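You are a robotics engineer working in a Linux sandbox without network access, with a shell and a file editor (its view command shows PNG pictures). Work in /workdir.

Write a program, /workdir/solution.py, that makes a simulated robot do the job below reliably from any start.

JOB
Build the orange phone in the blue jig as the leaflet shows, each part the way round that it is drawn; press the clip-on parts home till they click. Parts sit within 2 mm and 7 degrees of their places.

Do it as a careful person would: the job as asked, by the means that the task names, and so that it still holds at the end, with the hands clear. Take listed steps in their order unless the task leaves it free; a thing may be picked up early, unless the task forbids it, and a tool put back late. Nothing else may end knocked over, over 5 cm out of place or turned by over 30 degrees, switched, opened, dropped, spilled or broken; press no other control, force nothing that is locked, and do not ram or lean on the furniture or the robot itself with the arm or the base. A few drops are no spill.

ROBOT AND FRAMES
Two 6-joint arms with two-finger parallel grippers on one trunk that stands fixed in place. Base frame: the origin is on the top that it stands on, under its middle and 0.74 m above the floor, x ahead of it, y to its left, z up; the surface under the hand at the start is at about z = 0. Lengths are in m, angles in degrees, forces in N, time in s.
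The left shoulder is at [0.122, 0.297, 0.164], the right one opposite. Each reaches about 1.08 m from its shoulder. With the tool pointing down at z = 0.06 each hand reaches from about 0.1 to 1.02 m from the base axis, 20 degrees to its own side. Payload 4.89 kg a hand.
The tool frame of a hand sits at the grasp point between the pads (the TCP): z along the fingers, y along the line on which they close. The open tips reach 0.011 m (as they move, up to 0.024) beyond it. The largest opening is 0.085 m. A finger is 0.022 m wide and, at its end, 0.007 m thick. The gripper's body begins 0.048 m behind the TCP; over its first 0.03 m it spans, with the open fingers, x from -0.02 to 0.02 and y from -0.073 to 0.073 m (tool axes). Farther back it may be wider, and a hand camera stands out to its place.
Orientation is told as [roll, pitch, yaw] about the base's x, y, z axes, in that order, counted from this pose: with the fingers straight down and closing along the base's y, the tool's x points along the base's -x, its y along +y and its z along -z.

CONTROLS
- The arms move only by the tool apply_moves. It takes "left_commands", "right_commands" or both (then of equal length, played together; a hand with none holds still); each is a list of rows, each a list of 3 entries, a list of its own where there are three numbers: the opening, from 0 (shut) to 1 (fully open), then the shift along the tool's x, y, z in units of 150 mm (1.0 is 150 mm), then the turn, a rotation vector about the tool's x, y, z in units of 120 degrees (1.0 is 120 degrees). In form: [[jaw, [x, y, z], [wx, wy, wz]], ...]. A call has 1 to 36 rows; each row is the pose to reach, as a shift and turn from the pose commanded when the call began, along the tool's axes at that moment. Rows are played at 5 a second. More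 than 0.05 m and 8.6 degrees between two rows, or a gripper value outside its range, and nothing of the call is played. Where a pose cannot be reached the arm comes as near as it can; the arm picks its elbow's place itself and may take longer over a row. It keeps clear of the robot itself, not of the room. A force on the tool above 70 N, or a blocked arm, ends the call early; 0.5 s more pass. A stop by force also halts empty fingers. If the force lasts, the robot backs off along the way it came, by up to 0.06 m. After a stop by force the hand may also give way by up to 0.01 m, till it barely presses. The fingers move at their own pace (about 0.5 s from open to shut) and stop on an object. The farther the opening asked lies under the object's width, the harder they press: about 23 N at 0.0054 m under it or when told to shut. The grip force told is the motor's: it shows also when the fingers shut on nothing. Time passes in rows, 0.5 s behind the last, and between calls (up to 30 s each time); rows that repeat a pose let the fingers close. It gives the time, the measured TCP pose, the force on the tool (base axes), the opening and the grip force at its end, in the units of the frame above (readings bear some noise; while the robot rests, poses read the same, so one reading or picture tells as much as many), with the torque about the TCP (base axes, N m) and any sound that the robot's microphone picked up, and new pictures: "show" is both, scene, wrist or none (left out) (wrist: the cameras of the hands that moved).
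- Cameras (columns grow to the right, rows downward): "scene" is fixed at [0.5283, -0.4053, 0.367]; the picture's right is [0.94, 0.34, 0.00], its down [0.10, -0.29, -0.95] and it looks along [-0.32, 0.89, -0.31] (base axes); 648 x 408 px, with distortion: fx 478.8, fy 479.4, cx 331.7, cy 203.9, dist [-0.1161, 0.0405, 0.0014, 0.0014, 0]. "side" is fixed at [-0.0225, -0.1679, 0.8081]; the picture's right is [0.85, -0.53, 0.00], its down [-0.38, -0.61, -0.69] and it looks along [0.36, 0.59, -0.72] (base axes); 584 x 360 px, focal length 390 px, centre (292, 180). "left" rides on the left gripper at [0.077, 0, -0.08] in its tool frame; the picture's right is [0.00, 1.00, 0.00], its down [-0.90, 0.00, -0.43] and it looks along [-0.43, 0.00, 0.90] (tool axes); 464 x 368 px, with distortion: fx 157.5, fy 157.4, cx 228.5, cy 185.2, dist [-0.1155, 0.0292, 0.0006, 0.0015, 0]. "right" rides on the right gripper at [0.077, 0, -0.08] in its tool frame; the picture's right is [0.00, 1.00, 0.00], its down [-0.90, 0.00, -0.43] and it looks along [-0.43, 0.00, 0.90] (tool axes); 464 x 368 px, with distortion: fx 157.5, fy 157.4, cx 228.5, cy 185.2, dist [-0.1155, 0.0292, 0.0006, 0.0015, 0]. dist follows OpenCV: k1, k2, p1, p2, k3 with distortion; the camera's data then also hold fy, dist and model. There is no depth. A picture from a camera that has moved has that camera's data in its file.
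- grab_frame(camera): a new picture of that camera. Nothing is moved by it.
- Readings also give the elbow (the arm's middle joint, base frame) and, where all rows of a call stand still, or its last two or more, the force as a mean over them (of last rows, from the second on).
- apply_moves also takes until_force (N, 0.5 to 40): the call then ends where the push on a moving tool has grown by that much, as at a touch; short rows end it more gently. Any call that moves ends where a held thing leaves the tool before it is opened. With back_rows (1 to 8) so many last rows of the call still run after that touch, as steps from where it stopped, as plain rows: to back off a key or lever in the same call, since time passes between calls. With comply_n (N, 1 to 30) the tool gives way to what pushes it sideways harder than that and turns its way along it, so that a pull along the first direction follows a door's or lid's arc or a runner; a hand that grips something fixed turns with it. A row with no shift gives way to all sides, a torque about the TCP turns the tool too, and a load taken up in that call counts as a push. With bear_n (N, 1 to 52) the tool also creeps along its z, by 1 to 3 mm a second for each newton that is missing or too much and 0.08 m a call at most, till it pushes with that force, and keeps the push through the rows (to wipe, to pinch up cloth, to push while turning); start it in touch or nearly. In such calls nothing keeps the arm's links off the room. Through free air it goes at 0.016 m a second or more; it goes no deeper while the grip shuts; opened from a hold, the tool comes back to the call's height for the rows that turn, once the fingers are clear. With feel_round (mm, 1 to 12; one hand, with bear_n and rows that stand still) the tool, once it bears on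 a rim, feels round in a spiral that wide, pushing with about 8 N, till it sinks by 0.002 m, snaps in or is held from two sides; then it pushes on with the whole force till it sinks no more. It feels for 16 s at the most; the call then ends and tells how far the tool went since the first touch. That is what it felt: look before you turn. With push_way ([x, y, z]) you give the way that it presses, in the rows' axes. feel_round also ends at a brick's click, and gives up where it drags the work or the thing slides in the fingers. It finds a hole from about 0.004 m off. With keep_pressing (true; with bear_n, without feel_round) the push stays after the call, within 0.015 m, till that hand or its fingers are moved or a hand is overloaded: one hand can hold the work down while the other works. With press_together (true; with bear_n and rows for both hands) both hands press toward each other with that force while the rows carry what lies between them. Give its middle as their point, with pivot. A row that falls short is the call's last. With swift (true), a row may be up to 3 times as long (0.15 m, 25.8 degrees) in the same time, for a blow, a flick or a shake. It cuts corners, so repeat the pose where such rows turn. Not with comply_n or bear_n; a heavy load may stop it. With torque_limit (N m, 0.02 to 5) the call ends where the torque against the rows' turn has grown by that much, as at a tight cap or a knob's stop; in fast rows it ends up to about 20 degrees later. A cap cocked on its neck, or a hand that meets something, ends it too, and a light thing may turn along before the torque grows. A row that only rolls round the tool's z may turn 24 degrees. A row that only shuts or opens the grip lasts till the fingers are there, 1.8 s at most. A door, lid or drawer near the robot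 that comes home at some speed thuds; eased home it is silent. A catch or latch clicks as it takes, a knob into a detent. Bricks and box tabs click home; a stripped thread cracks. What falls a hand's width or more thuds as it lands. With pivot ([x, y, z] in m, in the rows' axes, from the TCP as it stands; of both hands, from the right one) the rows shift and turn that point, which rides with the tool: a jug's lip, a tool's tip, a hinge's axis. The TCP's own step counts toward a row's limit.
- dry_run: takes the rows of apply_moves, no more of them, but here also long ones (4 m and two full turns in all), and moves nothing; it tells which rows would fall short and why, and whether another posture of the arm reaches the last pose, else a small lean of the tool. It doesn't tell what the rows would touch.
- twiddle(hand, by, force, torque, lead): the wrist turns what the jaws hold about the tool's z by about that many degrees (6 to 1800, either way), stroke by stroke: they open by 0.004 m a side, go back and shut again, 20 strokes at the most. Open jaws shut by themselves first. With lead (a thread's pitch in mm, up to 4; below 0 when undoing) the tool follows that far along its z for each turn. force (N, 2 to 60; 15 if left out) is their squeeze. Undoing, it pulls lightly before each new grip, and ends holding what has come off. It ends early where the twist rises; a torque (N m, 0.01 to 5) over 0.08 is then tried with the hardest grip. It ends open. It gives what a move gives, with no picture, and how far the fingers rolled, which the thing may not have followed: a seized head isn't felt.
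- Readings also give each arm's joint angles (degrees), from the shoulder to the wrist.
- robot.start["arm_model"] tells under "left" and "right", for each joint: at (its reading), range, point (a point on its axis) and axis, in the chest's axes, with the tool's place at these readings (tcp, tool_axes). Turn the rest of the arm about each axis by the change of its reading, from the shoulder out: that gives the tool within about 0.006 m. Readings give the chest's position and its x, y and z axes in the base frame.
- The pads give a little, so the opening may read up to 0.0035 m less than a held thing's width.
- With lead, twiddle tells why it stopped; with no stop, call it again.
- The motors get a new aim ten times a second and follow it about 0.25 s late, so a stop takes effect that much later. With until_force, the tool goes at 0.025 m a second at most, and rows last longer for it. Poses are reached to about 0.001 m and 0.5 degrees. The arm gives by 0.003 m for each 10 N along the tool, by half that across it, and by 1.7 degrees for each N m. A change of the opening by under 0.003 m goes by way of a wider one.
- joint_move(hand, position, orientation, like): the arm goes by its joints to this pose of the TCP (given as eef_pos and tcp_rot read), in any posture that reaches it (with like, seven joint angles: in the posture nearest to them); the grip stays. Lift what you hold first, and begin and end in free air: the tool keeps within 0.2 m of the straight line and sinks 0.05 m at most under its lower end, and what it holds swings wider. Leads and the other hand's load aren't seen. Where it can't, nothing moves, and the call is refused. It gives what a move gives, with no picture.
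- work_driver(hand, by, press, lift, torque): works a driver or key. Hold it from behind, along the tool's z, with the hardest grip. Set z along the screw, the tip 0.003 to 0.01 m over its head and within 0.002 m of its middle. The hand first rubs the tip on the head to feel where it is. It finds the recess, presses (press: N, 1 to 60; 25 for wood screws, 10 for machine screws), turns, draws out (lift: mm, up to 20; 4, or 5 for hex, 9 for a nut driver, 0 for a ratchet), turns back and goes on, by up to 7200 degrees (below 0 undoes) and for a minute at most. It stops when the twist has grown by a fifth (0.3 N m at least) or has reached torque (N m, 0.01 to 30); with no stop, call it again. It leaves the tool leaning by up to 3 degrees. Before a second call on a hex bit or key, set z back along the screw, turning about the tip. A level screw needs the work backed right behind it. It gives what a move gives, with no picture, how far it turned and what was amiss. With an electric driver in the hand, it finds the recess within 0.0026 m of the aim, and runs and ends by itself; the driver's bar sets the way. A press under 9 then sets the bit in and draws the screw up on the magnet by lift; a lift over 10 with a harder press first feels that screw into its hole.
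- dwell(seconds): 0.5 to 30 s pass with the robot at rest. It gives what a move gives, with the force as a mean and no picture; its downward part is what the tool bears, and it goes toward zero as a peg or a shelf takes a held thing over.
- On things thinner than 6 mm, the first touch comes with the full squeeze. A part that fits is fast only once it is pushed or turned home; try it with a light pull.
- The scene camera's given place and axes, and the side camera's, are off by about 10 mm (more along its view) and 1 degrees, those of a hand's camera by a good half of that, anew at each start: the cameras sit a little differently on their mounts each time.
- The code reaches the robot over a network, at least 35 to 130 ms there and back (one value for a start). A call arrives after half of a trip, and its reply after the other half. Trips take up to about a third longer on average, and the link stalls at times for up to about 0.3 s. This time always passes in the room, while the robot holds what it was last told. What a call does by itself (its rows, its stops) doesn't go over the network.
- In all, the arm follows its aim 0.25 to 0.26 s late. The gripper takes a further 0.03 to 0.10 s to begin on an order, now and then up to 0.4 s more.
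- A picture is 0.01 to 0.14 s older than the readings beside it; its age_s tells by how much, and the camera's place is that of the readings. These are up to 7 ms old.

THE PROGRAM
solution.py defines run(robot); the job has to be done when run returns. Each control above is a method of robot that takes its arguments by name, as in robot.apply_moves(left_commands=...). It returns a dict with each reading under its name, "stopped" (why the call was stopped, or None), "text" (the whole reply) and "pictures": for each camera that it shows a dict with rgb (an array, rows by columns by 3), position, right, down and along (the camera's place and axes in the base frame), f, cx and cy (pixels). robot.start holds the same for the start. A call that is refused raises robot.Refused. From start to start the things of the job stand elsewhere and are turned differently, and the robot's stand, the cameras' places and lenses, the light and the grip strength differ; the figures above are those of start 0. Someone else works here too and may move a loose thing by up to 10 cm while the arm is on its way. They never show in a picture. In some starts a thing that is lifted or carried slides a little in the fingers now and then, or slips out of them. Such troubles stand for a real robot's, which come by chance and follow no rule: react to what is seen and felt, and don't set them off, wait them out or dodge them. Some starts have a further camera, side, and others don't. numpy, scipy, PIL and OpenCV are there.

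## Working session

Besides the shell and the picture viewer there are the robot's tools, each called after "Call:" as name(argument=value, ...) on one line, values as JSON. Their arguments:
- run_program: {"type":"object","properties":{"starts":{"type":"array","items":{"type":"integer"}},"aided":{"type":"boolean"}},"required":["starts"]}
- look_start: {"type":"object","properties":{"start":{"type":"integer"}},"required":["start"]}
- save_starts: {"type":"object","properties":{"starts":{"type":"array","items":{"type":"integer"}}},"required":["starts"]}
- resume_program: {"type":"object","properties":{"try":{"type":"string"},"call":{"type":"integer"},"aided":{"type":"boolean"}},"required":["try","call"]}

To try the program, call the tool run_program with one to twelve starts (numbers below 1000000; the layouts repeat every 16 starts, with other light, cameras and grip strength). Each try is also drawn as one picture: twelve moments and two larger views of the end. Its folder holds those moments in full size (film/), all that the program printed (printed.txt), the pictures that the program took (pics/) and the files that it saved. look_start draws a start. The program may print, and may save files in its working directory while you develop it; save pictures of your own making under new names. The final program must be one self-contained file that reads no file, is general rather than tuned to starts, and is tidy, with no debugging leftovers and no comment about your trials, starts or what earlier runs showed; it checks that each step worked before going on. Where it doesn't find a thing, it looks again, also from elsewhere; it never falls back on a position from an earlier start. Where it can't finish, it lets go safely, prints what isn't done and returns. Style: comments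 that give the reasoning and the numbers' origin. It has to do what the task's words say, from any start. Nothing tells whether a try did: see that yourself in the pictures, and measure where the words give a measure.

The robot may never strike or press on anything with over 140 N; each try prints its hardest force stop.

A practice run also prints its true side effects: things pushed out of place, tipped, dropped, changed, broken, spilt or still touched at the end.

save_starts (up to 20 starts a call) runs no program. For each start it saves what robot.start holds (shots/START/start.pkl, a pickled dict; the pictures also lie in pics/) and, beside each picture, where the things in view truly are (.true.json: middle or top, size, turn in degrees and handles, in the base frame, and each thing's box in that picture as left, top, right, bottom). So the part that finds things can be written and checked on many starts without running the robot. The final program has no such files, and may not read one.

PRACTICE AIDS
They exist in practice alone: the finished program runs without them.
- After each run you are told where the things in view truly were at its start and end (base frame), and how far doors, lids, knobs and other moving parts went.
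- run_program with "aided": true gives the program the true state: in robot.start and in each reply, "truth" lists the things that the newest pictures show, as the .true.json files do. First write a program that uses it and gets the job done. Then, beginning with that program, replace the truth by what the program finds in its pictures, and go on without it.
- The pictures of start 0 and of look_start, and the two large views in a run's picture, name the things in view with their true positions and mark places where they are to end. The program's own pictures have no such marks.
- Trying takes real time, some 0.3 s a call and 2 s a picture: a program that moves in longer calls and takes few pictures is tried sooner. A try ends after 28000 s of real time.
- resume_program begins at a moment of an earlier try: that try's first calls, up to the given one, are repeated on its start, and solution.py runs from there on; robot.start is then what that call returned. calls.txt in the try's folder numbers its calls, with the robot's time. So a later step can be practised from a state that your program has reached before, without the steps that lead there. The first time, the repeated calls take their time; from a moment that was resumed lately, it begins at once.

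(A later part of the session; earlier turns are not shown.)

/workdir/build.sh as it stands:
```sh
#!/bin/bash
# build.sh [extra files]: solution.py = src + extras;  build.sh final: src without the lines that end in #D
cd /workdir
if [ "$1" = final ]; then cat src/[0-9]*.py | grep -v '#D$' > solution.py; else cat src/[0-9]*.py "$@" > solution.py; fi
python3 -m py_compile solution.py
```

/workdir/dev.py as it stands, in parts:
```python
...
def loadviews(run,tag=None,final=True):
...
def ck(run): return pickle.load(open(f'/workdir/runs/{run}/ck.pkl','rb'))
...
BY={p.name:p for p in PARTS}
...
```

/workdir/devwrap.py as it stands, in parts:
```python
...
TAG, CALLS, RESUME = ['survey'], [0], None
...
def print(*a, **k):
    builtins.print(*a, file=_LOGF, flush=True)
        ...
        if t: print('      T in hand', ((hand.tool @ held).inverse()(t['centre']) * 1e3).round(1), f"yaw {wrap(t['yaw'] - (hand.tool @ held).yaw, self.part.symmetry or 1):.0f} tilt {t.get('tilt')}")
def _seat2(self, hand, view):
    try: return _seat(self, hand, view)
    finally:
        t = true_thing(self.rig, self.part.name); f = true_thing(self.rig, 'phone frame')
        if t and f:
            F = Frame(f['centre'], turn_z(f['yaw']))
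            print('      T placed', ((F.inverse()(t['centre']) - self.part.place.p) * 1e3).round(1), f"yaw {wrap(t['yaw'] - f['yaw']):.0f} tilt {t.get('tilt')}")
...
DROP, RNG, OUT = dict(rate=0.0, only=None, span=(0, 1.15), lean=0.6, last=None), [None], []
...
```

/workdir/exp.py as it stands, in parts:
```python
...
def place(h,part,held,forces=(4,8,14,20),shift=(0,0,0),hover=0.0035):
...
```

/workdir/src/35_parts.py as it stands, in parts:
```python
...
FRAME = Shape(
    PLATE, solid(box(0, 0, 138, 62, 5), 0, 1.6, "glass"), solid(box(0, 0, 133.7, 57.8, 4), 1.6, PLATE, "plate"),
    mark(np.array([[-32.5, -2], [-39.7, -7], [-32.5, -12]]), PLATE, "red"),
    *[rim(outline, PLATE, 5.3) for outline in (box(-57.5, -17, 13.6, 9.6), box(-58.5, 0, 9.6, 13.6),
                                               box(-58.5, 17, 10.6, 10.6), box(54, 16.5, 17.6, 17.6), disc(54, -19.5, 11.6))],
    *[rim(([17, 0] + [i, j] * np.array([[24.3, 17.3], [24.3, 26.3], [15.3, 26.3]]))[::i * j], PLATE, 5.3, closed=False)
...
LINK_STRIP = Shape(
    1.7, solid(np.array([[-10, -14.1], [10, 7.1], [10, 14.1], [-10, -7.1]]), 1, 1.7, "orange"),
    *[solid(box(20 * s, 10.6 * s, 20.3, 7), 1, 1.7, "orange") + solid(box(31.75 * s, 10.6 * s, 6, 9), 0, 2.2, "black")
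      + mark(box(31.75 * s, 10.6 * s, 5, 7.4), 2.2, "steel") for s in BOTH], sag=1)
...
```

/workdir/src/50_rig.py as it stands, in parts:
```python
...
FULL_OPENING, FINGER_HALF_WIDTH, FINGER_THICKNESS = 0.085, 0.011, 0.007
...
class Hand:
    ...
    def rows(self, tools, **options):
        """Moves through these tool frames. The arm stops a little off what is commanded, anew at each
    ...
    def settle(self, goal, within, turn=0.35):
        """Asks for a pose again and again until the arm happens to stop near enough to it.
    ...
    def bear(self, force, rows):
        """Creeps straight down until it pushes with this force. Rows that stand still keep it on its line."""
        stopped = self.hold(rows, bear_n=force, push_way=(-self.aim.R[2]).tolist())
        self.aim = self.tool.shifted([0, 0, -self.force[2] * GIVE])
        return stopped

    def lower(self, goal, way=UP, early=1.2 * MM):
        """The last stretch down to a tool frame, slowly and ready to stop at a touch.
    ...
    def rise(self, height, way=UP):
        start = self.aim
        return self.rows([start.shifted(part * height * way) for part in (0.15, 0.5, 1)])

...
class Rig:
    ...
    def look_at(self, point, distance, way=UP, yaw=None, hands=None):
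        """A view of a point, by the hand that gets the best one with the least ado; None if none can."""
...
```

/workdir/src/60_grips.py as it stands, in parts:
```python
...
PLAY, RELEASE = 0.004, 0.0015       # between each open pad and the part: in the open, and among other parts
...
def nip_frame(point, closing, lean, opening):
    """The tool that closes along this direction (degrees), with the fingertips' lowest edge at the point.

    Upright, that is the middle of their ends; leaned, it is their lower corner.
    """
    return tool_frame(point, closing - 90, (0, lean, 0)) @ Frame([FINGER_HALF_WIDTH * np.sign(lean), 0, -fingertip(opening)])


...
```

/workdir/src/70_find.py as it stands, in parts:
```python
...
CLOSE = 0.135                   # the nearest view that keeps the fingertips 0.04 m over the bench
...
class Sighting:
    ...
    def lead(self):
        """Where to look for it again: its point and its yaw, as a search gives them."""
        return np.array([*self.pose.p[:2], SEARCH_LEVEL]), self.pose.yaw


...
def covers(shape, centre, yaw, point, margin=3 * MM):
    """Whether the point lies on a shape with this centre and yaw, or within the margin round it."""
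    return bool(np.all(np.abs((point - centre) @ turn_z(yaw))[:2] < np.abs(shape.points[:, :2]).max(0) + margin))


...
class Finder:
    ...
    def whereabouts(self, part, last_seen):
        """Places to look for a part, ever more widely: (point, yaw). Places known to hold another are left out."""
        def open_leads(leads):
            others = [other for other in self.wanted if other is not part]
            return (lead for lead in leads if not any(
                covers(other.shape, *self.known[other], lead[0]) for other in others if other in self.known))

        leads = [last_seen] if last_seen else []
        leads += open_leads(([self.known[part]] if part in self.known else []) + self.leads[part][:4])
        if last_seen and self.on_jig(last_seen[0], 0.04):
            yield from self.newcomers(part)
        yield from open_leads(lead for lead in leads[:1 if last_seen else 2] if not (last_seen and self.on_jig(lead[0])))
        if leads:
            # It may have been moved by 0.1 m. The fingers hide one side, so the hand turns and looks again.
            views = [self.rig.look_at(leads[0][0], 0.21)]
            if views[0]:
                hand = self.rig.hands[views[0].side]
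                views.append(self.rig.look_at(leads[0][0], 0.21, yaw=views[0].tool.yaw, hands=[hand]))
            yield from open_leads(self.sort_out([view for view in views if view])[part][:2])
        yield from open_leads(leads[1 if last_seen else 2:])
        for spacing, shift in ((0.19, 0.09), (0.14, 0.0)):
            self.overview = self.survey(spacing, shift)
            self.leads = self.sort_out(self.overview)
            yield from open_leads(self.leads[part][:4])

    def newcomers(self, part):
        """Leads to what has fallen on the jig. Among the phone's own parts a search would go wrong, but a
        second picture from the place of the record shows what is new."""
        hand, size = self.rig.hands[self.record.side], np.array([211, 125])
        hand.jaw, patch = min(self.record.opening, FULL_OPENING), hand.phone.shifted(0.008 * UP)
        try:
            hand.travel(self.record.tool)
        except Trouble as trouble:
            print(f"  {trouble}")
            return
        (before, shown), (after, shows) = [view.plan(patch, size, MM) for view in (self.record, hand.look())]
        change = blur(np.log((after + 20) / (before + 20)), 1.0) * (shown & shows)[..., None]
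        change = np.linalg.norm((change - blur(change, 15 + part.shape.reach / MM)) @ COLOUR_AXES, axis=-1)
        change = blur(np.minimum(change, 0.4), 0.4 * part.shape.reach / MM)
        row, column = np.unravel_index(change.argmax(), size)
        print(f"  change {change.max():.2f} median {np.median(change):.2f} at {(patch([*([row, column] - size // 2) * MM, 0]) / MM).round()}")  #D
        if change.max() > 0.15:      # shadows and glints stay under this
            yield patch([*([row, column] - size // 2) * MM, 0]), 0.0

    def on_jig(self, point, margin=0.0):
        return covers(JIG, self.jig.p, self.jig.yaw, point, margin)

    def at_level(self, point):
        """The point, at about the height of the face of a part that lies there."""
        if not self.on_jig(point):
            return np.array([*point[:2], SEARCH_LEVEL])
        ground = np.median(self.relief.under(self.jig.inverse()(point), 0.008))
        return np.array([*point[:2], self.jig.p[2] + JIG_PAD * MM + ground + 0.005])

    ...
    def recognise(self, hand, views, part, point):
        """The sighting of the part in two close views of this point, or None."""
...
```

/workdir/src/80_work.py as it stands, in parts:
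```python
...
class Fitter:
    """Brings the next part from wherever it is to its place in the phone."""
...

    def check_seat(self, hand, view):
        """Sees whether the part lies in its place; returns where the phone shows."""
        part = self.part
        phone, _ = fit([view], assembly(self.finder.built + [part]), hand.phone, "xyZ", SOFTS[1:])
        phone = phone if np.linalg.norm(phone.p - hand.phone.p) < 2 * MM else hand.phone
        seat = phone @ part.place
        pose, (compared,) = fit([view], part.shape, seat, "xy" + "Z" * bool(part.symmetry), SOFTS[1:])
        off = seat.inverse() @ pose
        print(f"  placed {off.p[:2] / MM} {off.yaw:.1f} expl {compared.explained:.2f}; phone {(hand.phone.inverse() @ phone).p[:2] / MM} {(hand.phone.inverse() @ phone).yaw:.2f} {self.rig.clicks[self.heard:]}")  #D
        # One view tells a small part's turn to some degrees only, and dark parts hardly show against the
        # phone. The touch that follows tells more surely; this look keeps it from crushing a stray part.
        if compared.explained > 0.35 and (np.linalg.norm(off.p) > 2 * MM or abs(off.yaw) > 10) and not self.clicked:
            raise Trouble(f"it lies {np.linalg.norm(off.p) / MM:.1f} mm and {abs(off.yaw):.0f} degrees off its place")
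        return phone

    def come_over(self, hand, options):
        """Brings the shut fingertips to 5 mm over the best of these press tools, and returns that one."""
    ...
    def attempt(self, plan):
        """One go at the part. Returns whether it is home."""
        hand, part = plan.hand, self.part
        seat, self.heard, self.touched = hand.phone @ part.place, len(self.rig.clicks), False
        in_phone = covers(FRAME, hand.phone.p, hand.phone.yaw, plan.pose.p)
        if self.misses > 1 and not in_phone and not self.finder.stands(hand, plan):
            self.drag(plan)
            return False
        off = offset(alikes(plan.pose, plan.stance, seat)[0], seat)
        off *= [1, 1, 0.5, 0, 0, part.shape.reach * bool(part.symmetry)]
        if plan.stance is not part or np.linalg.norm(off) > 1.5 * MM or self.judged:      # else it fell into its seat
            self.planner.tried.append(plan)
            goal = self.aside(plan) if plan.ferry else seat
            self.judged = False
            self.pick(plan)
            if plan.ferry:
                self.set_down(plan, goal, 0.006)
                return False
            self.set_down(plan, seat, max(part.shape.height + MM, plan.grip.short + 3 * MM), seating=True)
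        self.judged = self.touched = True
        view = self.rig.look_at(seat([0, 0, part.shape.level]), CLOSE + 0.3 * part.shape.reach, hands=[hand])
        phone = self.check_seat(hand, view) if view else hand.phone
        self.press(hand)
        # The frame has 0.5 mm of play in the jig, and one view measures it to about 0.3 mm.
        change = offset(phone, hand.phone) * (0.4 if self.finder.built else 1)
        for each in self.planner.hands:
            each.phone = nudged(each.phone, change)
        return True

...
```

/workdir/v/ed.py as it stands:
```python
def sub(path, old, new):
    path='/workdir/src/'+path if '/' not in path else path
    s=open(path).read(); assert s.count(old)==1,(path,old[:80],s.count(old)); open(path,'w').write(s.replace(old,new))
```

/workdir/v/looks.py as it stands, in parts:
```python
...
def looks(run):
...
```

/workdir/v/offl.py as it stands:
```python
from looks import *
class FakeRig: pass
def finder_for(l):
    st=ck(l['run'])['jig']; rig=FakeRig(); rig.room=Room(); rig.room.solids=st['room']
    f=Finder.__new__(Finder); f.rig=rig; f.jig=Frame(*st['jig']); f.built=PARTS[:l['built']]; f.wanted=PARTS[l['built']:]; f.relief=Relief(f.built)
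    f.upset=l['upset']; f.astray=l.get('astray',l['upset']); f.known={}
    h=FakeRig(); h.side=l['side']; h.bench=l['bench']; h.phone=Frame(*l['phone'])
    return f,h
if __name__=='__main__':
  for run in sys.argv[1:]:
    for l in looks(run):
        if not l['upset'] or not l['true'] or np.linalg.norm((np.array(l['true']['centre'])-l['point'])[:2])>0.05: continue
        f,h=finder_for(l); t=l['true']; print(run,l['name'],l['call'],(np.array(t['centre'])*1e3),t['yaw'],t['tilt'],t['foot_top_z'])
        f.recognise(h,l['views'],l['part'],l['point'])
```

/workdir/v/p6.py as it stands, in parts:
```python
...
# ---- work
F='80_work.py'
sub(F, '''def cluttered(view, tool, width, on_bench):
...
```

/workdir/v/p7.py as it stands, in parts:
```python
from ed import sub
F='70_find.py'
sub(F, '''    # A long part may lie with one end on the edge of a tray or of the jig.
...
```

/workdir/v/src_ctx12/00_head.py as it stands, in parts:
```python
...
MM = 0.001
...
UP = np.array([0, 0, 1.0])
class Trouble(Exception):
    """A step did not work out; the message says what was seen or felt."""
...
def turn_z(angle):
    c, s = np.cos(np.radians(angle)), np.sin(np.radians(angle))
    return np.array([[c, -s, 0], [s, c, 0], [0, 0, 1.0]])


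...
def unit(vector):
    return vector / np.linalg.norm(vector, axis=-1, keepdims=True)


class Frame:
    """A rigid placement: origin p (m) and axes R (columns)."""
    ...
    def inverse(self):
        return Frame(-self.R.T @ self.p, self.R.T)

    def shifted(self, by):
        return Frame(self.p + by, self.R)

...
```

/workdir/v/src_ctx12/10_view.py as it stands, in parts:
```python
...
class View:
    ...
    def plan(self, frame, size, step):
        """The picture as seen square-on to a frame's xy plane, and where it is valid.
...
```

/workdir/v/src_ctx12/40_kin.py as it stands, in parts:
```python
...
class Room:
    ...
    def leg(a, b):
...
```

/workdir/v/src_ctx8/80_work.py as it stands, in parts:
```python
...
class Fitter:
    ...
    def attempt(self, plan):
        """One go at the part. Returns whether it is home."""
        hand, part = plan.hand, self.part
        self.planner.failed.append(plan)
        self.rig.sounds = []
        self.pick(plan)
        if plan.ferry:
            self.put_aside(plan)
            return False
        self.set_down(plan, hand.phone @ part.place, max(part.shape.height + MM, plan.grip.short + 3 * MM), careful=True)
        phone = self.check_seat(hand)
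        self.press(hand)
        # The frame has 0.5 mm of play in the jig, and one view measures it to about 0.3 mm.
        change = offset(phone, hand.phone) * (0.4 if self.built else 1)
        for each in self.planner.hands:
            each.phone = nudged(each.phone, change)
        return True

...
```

```bash
cd /workdir && rm -rf v/src_ctx13 && cp -r src v/src_ctx13 && cd v && cat ed.py && cat > e1.py <<'EOF'
from ed import sub
sub('70_find.py', '''        yield from open_leads(lead for lead in leads[:1 if last_seen else 2] if not (last_seen and self.on_jig(lead[0])))
''', '''        if not last_seen or part.long or not covers(FRAME, self.jig.p, self.jig.yaw, last_seen[0]):
            yield from open_leads(leads[:1 if last_seen else 2])
''')
sub('70_find.py', '''        row, column = np.unravel_index(change.argmax(), size)
        print(f"  change {change.max():.2f} median {np.median(change):.2f} at {(patch([*([row, column] - size // 2) * MM, 0]) / MM).round()}")  #D
        if change.max() > 0.15:      # shadows and glints stay under this
            yield patch([*([row, column] - size // 2) * MM, 0]), 0.0
''', '''        for _ in range(2):      # the place that it was taken from may have changed too
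            row, column = np.unravel_index(change.argmax(), size)
            print(f"  change {change.max():.2f} median {np.median(change):.2f} at {(patch([*([row, column] - size // 2) * MM, 0]) / MM).round()}")  #D
            if change.max() > 0.15:      # shadows and glints stay under this
                yield patch([*([row, column] - size // 2) * MM, 0]), 0.0
            cv2.circle(change, (int(column), int(row)), int(1.2 * part.shape.reach / MM) + 4, 0, -1)
''')
sub('80_work.py', '''    def check_seat(self, hand, view):
        """Sees whether the part lies in its place; returns where the phone shows."""
        part = self.part
        phone, _''', '''    def check_seat(self, hand, pushes=4):
        """Sees whether the part lies in its place; returns where the phone shows."""
        part = self.part
        view = self.rig.look_at(hand.phone(part.place([0, 0, part.shape.level])), CLOSE + 0.3 * part.shape.reach, hands=[hand])
        if not view:
            return hand.phone
        phone, _''')
sub('80_work.py', '''        if compared.explained > 0.35 and (np.linalg.norm(off.p) > 2 * MM or abs(off.yaw) > 10) and not self.clicked:
            raise Trouble(f"it lies {np.linalg.norm(off.p) / MM:.1f} mm and {abs(off.yaw):.0f} degrees off its place")
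        return phone
''', '''        if compared.explained > 0.35 and not self.clicked:
            if part.shape is LINK_STRIP and pushes and self.straighten(hand, off):
                return self.check_seat(hand, pushes - 1)
            if np.linalg.norm(off.p) > 2 * MM or abs(off.yaw) > 10:
                raise Trouble(f"it lies {np.linalg.norm(off.p) / MM:.1f} mm and {abs(off.yaw):.0f} degrees off its place")
        return phone

    def straighten(self, hand, off):
        """Pushes a plug of the link strip that lies too far out back over its socket; returns whether one did.

        Nothing guides the strip as it drops into place, and from 1.4 mm out a plug is under a bracket's leg.
        """
        out, side = max(((off(plug) - plug)[1] * np.sign(plug[1]), np.sign(plug[1])) for plug in self.part.presses)
        if not 1.3 * MM < out < 0.012:
            return False
        # The fingers' narrow faces push the plug's side, 15.1 mm from the strip's middle line. They pass
        # beside the battery and just over the loudspeaker.
        way, run = -side * hand.phone.R[:, 1], out + 0.003
        start = np.array([32.5 * MM * side, (15.1 * MM + FINGER_HALF_WIDTH + run) * side, 0.8 * MM])
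        tool = self.come_over(hand, [(0, self.part.place @ nip_frame(start, closing, 0, 0.0)) for closing in (0, 180)])
        tool = hand.lower(tool)
        hand.settle(tool, (0.5, 0.8, 0.3))
        hand.rows([hand.aim.shifted(step * way) for step in np.linspace(0, run, 5)[1:]])
        print(f"  pushed {side} {out / MM:.1f}: {(hand.tool.p - tool.p - run * way) / MM} {hand.force}")  #D
        hand.rise(0.02, unit(UP - 0.3 * way))
        return True
''')
sub('80_work.py', '''        view = self.rig.look_at(seat([0, 0, part.shape.level]), CLOSE + 0.3 * part.shape.reach, hands=[hand])
        phone = self.check_seat(hand, view) if view else hand.phone
''', '''        phone = self.check_seat(hand)
''')
EOF
python3 e1.py && cd .. && sed -i 's/def _seat2(self, hand, view):/def _seat2(self, hand, *more):/; s/try: return _seat(self, hand, view)/try: return _seat(self, hand, *more)/' devwrap.py && grep -n "_seat2" -A2 devwrap.py | head; cat lib.py | head -20
```

```text
def sub(path, old, new):
    path='/workdir/src/'+path if '/' not in path else path
    s=open(path).read(); assert s.count(old)==1,(path,old[:80],s.count(old)); open(path,'w').write(s.replace(old,new))
64:def _seat2(self, hand, *more):
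65-    try: return _seat(self, hand, *more)
66-    finally:
--
106:Fitter.check_hold, Fitter.check_seat, Fitter.fit_in, Finder.recognise, Fitter.set_down = _hold2, _seat2, _fit_in2, _recognise2, _set_down2
107-_run = run
108-def run(robot):
import glob
for _f in sorted(glob.glob('/workdir/src/[0-9]*.py')): exec(compile(open(_f).read(),_f,'exec'))
import pickle,json,sys,time
np.set_printoptions(suppress=True,linewidth=200,precision=4)
```

```bash
cd /workdir && cat > v/a2.py <<'EOF'
from t8 import *
run='045_start95'
L=[l for l in looks(run) if l['name']=='large bracket']
print([(l['call'],l['side']) for l in L])
l=L[1]; f,h=finder_for(l)
V=loadviews(run); sel=[v for v in V if v.tag in ('battery','link strip','large bracket')]
seat=h.phone(BY['large bracket'].place.p)
for pair in ((19,20),(20,26),(19,26)):
    s=f.recognise(h,[sel[i] for i in pair],l['part'],f.at_level(seat))
    print(pair, s and ((h.phone.inverse()@s.pose).p*1e3, (h.phone.inverse()@s.pose).tilt))
EOF
cd v && python3 a2.py; cd .. ; cat > x_res.py <<'EOF'
import os
_s = os.getcwd().split('start')[-1].split('_')[0]
if 'resume' in os.getcwd() or os.path.exists('/workdir/v/RESUMING'):
    RESUME, DROP['last'] = (f'045_start{_s}', 'battery'), 'large bracket'
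_let_go = Fitter.let_go
def _let_go2(self, plan, play):
    if self.part.shape is LINK_STRIP and play == RELEASE and not hasattr(self, 'turned'):
        hand = plan.hand; self.turned = (5, 8, 3.5, 6, -4, 10)[int(_s) % 6]
        start = hand.aim.shifted(0.001 * UP)
        hand.rows([Frame(start.p, turn_z(self.turned * k) @ start.R) for k in (0, 0.5, 1)]); hand.bear(2, 4)
        print('  INJECT turn', self.turned)
    return _let_go(self, plan, play)
Fitter.let_go = _let_go2
EOF
touch v/RESUMING; ./build.sh devwrap.py x_res.py; python3 -c "
from dev import *
print(ck('045_start97')['battery']['calls'])"
```

```text
[(700, 'left'), (733, 'left'), (742, 'left'), (747, 'right'), (775, 'right'), (779, 'right'), (783, 'right'), (787, 'right'), (844, 'right'), (849, 'right'), (854, 'left'), (859, 'right')]
  left seen [0: [330.6 -36.4  21.5] -91 tilt 0.0 0.49 0.47]
(19, 20) (array([-29.2142,   0.6367,   6.    ]), np.float64(0.0))
  left seen [0: [329.5 -36.2  23. ] -91 tilt 7.4 0.36 0.40]
(20, 26) (array([-29.3575,  -0.5066,   7.5809]), np.float64(7.430170660265066))
  left seen [0: [330.  -36.3  22.4] -91 tilt 6.6 0.37 0.42]
(19, 26) (array([-29.2811,   0.0457,   6.9724]), np.float64(6.584102658968718))
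659
```

Call:
resume_program(try="045_start97", call=659, aided=true)

```text
start 97: the program ran to its end; ended at 1137 s after 107 calls; force stops 0; side effects: none; picture: runs/046_start97/film.png
truly, at the start (base frame, m): phone frame middle [0.267, 0.404, 0.017], turned -88.0 degrees; earpiece middle [0.315, -0.236, 0.016], turned -73.0 degrees; selfie camera middle [0.433, -0.197, 0.016], turned -73.0 degrees; headphone jack middle [0.256, -0.255, 0.016], turned -73.0 degrees; loudspeaker middle [0.237, -0.196, 0.016], turned -68.0 degrees; vibration motor middle [0.355, -0.158, 0.015], turned -71.0 degrees; green main board middle [0.269, 0.277, 0.015], turned -87.0 degrees; blue port board middle [0.365, 0.234, 0.015], turned -93.0 degrees; teal battery middle [0.361, 0.444, 0.016], turned -85.0 degrees; fingerprint reader middle [0.374, -0.217, 0.015], turned -74.0 degrees; main camera middle [0.218, -0.138, 0.016], turned -73.0 degrees; wide camera middle [0.394, -0.079, 0.016], turned -70.0 degrees; square shield middle [0.276, -0.118, 0.015], turned -75.0 degrees; copper shield middle [0.414, -0.138, 0.015], turned -75.0 degrees; card reader middle [0.248, 0.17, 0.002], turned 82.0 degrees; orange link strip middle [0.46, 0.261, 0.013], turned -86.0 degrees
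truly, at the end (base frame, m): phone frame middle [0.33, 0.085, 0.02], turned -90.0 degrees; earpiece middle [0.33, 0.143, 0.022], turned -89.0 degrees; selfie camera middle [0.347, 0.143, 0.022], turned -90.0 degrees; headphone jack middle [0.313, 0.142, 0.022], turned -90.0 degrees; loudspeaker middle [0.347, 0.031, 0.022], turned -90.0 degrees; vibration motor middle [0.311, 0.03, 0.022], turned -71.0 degrees; green main board middle [0.33, 0.114, 0.023], turned -90.0 degrees; blue port board middle [0.327, 0.03, 0.023], turned -90.0 degrees; teal battery middle [0.33, 0.067, 0.022], turned -90.0 degrees; fingerprint reader middle [0.374, -0.217, 0.015], turned -74.0 degrees; main camera middle [0.347, 0.125, 0.025], turned -90.0 degrees; wide camera middle [0.33, 0.125, 0.025], turned -90.0 degrees; square shield middle [0.337, 0.106, 0.024], turned -90.0 degrees; orange link strip middle [0.32, 0.068, 0.025], turned -90.0 degrees; large bracket middle [0.33, 0.114, 0.025], turned -90.0 degrees; small bracket middle [0.449, 0.014, 0.005], turned 178.0 degrees
Traceback (most recent call last):
  File "solution.py", line 2406, in run
    while finder.wanted and (hand := Fitter(finder).fit_in()): finder.tick_off(hand)
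                                     ~~~~~~~~~~~~~~~~~~~~~^^
  File "solution.py", line 2393, in _fit_in2
    if self.part.name == DROP['last']: raise Trouble('enough')
                                       ^^^^^^^^^^^^^^^^^^^^^^^
<run_path>.Trouble: enough
```

```bash
cd /workdir && cut -c1-200 runs/046_start97/log.txt | head -50
```

```text
      T lies [460. 261.  13.] yaw -86.0 tilt 0 z [0.012, 0.014] asked [459. 259.] jig [-176.  130.] call 663
  left seen [0: [458.1 260.2  11. ] 94 tilt 0.0 0.58 0.68]
  hover [-0.3   0.27  0.  ] expl 0.53
  grip s0 c180 l0>0 feel False play 4.0 tips -1.6 up 0.0 short 4.9 cost -1.1 ferry False left: w 0.0 f 14.1 [-0.12  0.21  0.02]
  lift [-0.18  0.17 -0.14]
  in hand [-0.    0.21 -0.  ] expl 0.19 w 0.0 f 13.6
      T in hand [-0.2  1.3  2.8] yaw 1 tilt 4
  in hand [-0.   -0.03  0.  ] expl 0.16 w 0.0 f 13.3
      T in hand [-0.6  1.8  1.8] yaw 0 tilt 4
  down [-0.21 -0.48  4.74] [-0.01 -0.13  1.25] []
  INJECT turn 8
  placed [-0.48  0.24] 9.2 expl 0.64; phone [-0.25  0.28] 0.07 []
  pushed 1.0 5.2: [0.49 0.12 0.65] [ 0.  -0.4  0.1]
  placed [-0.13 -0.31] 0.3 expl 0.70; phone [-0.07  0.21] 0.08 []
      T placed [ 0.3  0.5 -1.6] yaw 0 tilt 0
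      T placed [ 0.3  0.5 -1.6] yaw 0 tilt 0
  press 4N: 0.52 []
  press 9N: 0.32 []
  press 17N: 0.12 [1]
  press 4N: 0.42 [1]
  press 10N: 0.22 [1]
== link strip: call 722 t 1076 cpu 3
  left seen [0: [424.2 555.7  -0.8] 105 tilt 0.0 0.77 0.80]
  hover [0.34 0.15 0.  ] expl 0.75
  grip s0 c270 l0>0 feel False play 4.0 tips 0.6 up 0.0 short 0.0 cost -4.8 ferry False left: w 0.4 f 16.2 [ 0.06  0.19 -0.03]
  lift [0.27 0.02 0.1 ]
  in hand [ 0.49 -0.    0.  ] expl 0.74 w 0.4 f 16.4
  in hand [0.75 0.   0.  ] expl 0.41 w 0.4 f 16.3
  down [-0.28 -0.06  0.24] [-0.29  0.24  2.3 ] [1]
  placed [-0.07  0.08] 0.1 expl 0.61; phone [ 0.36 -0.38] -0.05 [1]
  press 5N: 0.70 [1]
  press 9N: 0.70 [1]
== large bracket: call 766 t 1137 cpu 6
Traceback (most recent call last):
  File "solution.py", line 2406, in run
    while finder.wanted and (hand := Fitter(finder).fit_in()): finder.tick_off(hand)
                                     ~~~~~~~~~~~~~~~~~~~~~^^
  File "solution.py", line 2393, in _fit_in2
    if self.part.name == DROP['last']: raise Trouble('enough')
                                       ^^^^^^^^^^^^^^^^^^^^^^^
<run_path>.Trouble: enough
```

```bash
cd /workdir && cat v/brief.sh; grep -n "card reader" runs/045_start94/log.txt | head -20; awk '/^== square shield/{f=1} /^== card reader/{f=0} f' runs/045_start94/log.txt | cut -c1-220
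```

```text
#!/bin/bash
# brief.sh RUN [from-pattern]
grep -v "^  *\(hover\|lift\|in hand\|T in hand\|press \|down\|placed\|.*injected slip\)\|: in place" /workdir/runs/$1/log.txt | sed -e 's/ feel False//; s/ play 4.0//; s/ ferry False//; s/ tilt 0.0//g; s/ up 0.0//; s/  */ /g; s/ f [0-9.]* \[.*//; s/\.0\b//g; s/asked \[[^]]*\]//' | cut -c1-170 | awk '!(/^ change/ && prev ~ /no hand/) {print} {prev=$0}'
181:  card reader: the left hand stays 5 mm short: stopped in row 2 (left hand): the force on the tool changed by as much as was asked; the commanded pose now lies on the row's line, as far along as the tool got
186:  card reader: the fingers stand 8.2 mm apart instead of 13.8
189:  card reader: no clear way for the left arm to [0.26 0.53 0.05]
221:== card reader: call 710 t 1154 cpu 81
222:card reader: in place, clicked home
== square shield: call 571 t 935 cpu 59
square shield: in place, clicked home
      T lies [251. 531.   8.] yaw -42.0 tilt 0 z [0.006, 0.01] asked [249. 533.] jig [-197.  -79.] call 578
  left seen [0: [250.4 532.    4.6] 139 tilt 0.0 0.85 0.81]
  hover [-0.26  0.24  0.  ] expl 0.54
  card reader: the left hand stays 5 mm short: stopped in row 2 (left hand): the force on the tool changed by as much as was asked; the commanded pose now lies on the row's line, as far along as the tool got
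      T lies [251. 531.   8.] yaw -42.0 tilt 0 z [0.006, 0.01] asked [250. 532.] jig [-197.  -79.] call 592
  left seen [0: [250.5 532.    4.6] 139 tilt 0.0 0.83 0.80] [1: [272.1 520.4   4.6] 171 tilt 0.0 0.46 0.61] [2: [271.7 519.5  -1.2] 172 tilt 0.0 0.60 0.62]
  hover [ 0.61 -0.35  0.  ] expl 0.57
  grip s0 c180 l12>12 feel False play 4.0 tips 0.6 up 6.5 short 1.4 cost 1.4 ferry False left: w -5.6 f 0.0 [-0.02  0.16  0.23]
  card reader: the fingers stand 8.2 mm apart instead of 13.8
      T lies [251. 531.   8.] yaw -42.0 tilt 0 z [0.006, 0.01] asked [250. 532.] jig [-197.  -79.] call 619
  left seen [0: [250.5 531.7   4.6] 139 tilt 0.0 0.73 0.81] [1: [278.  556.8   4.6] 171 tilt 0.0 0.45 0.57] [2: [277.6 556.6   4.6] -8 tilt 0.0 0.57 0.60]
  card reader: no clear way for the left arm to [0.26 0.53 0.05]
      T lies [251. 531.   8.] yaw -42.0 tilt 0 z [0.006, 0.01] asked [251. 532.] jig [-197.  -79.] call 624
  left seen [0: [250.5 531.7   4.6] 138 tilt 0.0 0.89 0.84]
  hover [-0.46 -0.04  0.  ] expl 0.96
  grip s0 c90 l32>32 feel False play 4.0 tips 0.6 up 0.7 short 4.5 cost 3.8 ferry True left: w -0.1 f 19.4 [0.07 0.13 0.55]
  lift [0.05 0.38 0.02]
  in hand [-0.71 -0.   -0.  ] expl 0.91 w -0.1 f 20.0
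      T in hand [ 0.9 -0.2  3.4] yaw -2 tilt 2
  down [-0.07 -1.08  0.05] [-0.1   0.1   0.92] []
  change 0.20 median 0.03 at [313. 369.  23.]
      T lies [427. 333.   2.] yaw -91.0 tilt 0 z [0.0, 0.004] asked [313. 369.] jig [ 1. 97.] call 650
  left seen
      T lies [427. 333.   2.] yaw -91.0 tilt 0 z [0.0, 0.004] asked [425. 333.] jig [ 1. 97.] call 655
  left seen [0: [426.5 334.1  -1.2] 89 tilt 0.0 0.90 0.88]
  hover [ 0.51 -0.36  0.  ] expl 0.81
  grip s0 c180 l0>0 feel False play 4.0 tips 0.6 up 0.0 short 1.2 cost -2.5 ferry False left: w 0.2 f 14.7 [0.   0.22 0.03]
  lift [-0.3   0.08  0.04]
  in hand [-0.    0.03 -0.  ] expl 0.48 w 0.2 f 14.7
      T in hand [ 1.  -0.1  3.3] yaw 0 tilt 0
  in hand [-0.    0.44  0.  ] expl 0.22 w 0.2 f 14.4
      T in hand [ 0.8 -0.1  2.8] yaw 0 tilt 0
  down [ 0.24 -0.29  0.95] [-0.09  0.03  0.83] [1]
   >> 677 heard: pop
  placed [-0.06 -0.25] 0.3 expl 0.76; phone [-0.32 -0.25] 0.06 [1, -1]
      T placed [-1.   0.5 -2.2] yaw 0 tilt 0
  press 4N: -0.13 [1, -1]
  press 9N: -0.33 [1, -1]
  press 17N: -0.43 [1, -1]
  press 25N: -0.63 [1, -1]
  pressed square shield again [-4.1  -0.77 14.43] [1, -1]
  pressed main camera again [-3.97 -0.79 14.39] [1, -1]
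  pressed wide camera again [-3.5  -0.29 14.13] [1, -1, 1]
```

```bash
cd /workdir && grep -n "cannot make way" -B14 -A12 runs/045_start96/log.txt | cut -c1-200 | head -70
```

```text
75-      T in hand [ 0.9 -0.1  2.6] yaw 0 tilt 1
76-  down [0.13 0.09 1.06] [-0.27  0.05  1.36] []
77-  placed [-0.08 -0.03] 0.0 expl 0.71; phone [0.08 0.27] -0.00 []
78-      T placed [-0.   0.5 -1.8] yaw -34 tilt 0
79-  press 4N: -0.15 []
80-== vibration motor: call 265 t 472 cpu 42
81-vibration motor: in place
82-      T lies [144. 225.  16.] yaw -121.0 tilt 0 z [0.013, 0.018] asked [144. 226.] jig [ 210. -186.] call 272
83-  right seen [0: [144.  225.3  12.4] 59 tilt 0.0 0.87 0.80]
84-  hover [ 0.38 -0.4   0.  ] expl 0.83
85-  grip s0 c180 l0>0 feel False play 4.0 tips 1.4 up 0.0 short 0.6 cost -3.1 ferry False right: w 0.2 f 21.0 [-0.14  0.17 -0.03]
86-  lift [-0.13  0.06 -0.11]
87-  in hand [0.   0.43 0.  ] expl 0.86 w 0.2 f 20.6
88-      T in hand [-0.6  0.8  3.2] yaw 0 tilt 1
89:  loudspeaker: the left arm cannot make way for the other
90-  down [-0.14  0.13 -0.21] [-0.05  0.08  1.14] []
91-      T lies [431. 390.   3.] yaw -90.0 tilt 0 z [0.0, 0.005] asked [430. 390.] jig [ 44. 101.] call 297
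92-  left seen [0: [431.1 391.3  -0.4] -0 tilt 0.0 0.95 0.91] [1: [431.  391.3  -0.4] -0 tilt 0.0 0.56 0.60]
93-  hover [0.21 0.03 0.  ] expl 0.90
94-  grip s0 c270 l0>0 feel False play 4.0 tips 1.4 up 0.0 short 0.6 cost -3.7 ferry False left: w 0.4 f 20.7 [ 0.07 -0.17  0.12]
95-  lift [0.   0.09 0.16]
96-  in hand [0.54 0.   0.  ] expl 0.84 w 0.4 f 20.8
97-      T in hand [ 1.2 -0.3  3.1] yaw 0 tilt 0
98-  in hand [0.56 0.   0.  ] expl 0.72 w 0.4 f 20.9
99-      T in hand [ 0.9 -0.4  3.6] yaw 0 tilt 0
100-  down [0.45 0.41 1.01] [0.06 0.08 0.97] []
101-  placed [-0.2   0.24] 1.0 expl 0.36; phone [0.14 0.11] -0.04 []
```

```bash
cd /workdir && rm v/RESUMING && ./build.sh devwrap.py x_res.py && tail -16 solution.py
```

```text
    lines = open('log.txt').read().splitlines(); names = tuple('  ' + p.name + ':' for p in PARTS)
    odd = [l[:150] for l in lines if (l.startswith(names + ('stopping',)) and not DROP['rate']) or 'leant' in l or 'to be found' in l]
    builtins.print('\n'.join(odd[:8] + ['; '.join(OUT)] + lines[-1:]))
import os
_s = os.getcwd().split('start')[-1].split('_')[0]
if 'resume' in os.getcwd() or os.path.exists('/workdir/v/RESUMING'):
    RESUME, DROP['last'] = (f'045_start{_s}', 'battery'), 'large bracket'
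_let_go = Fitter.let_go
def _let_go2(self, plan, play):
    if self.part.shape is LINK_STRIP and play == RELEASE and not hasattr(self, 'turned'):
        hand = plan.hand; self.turned = (5, 8, 3.5, 6, -4, 10)[int(_s) % 6]
        start = hand.aim.shifted(0.001 * UP)
        hand.rows([Frame(start.p, turn_z(self.turned * k) @ start.R) for k in (0, 0.5, 1)]); hand.bear(2, 4)
        print('  INJECT turn', self.turned)
    return _let_go(self, plan, play)
Fitter.let_go = _let_go2
```

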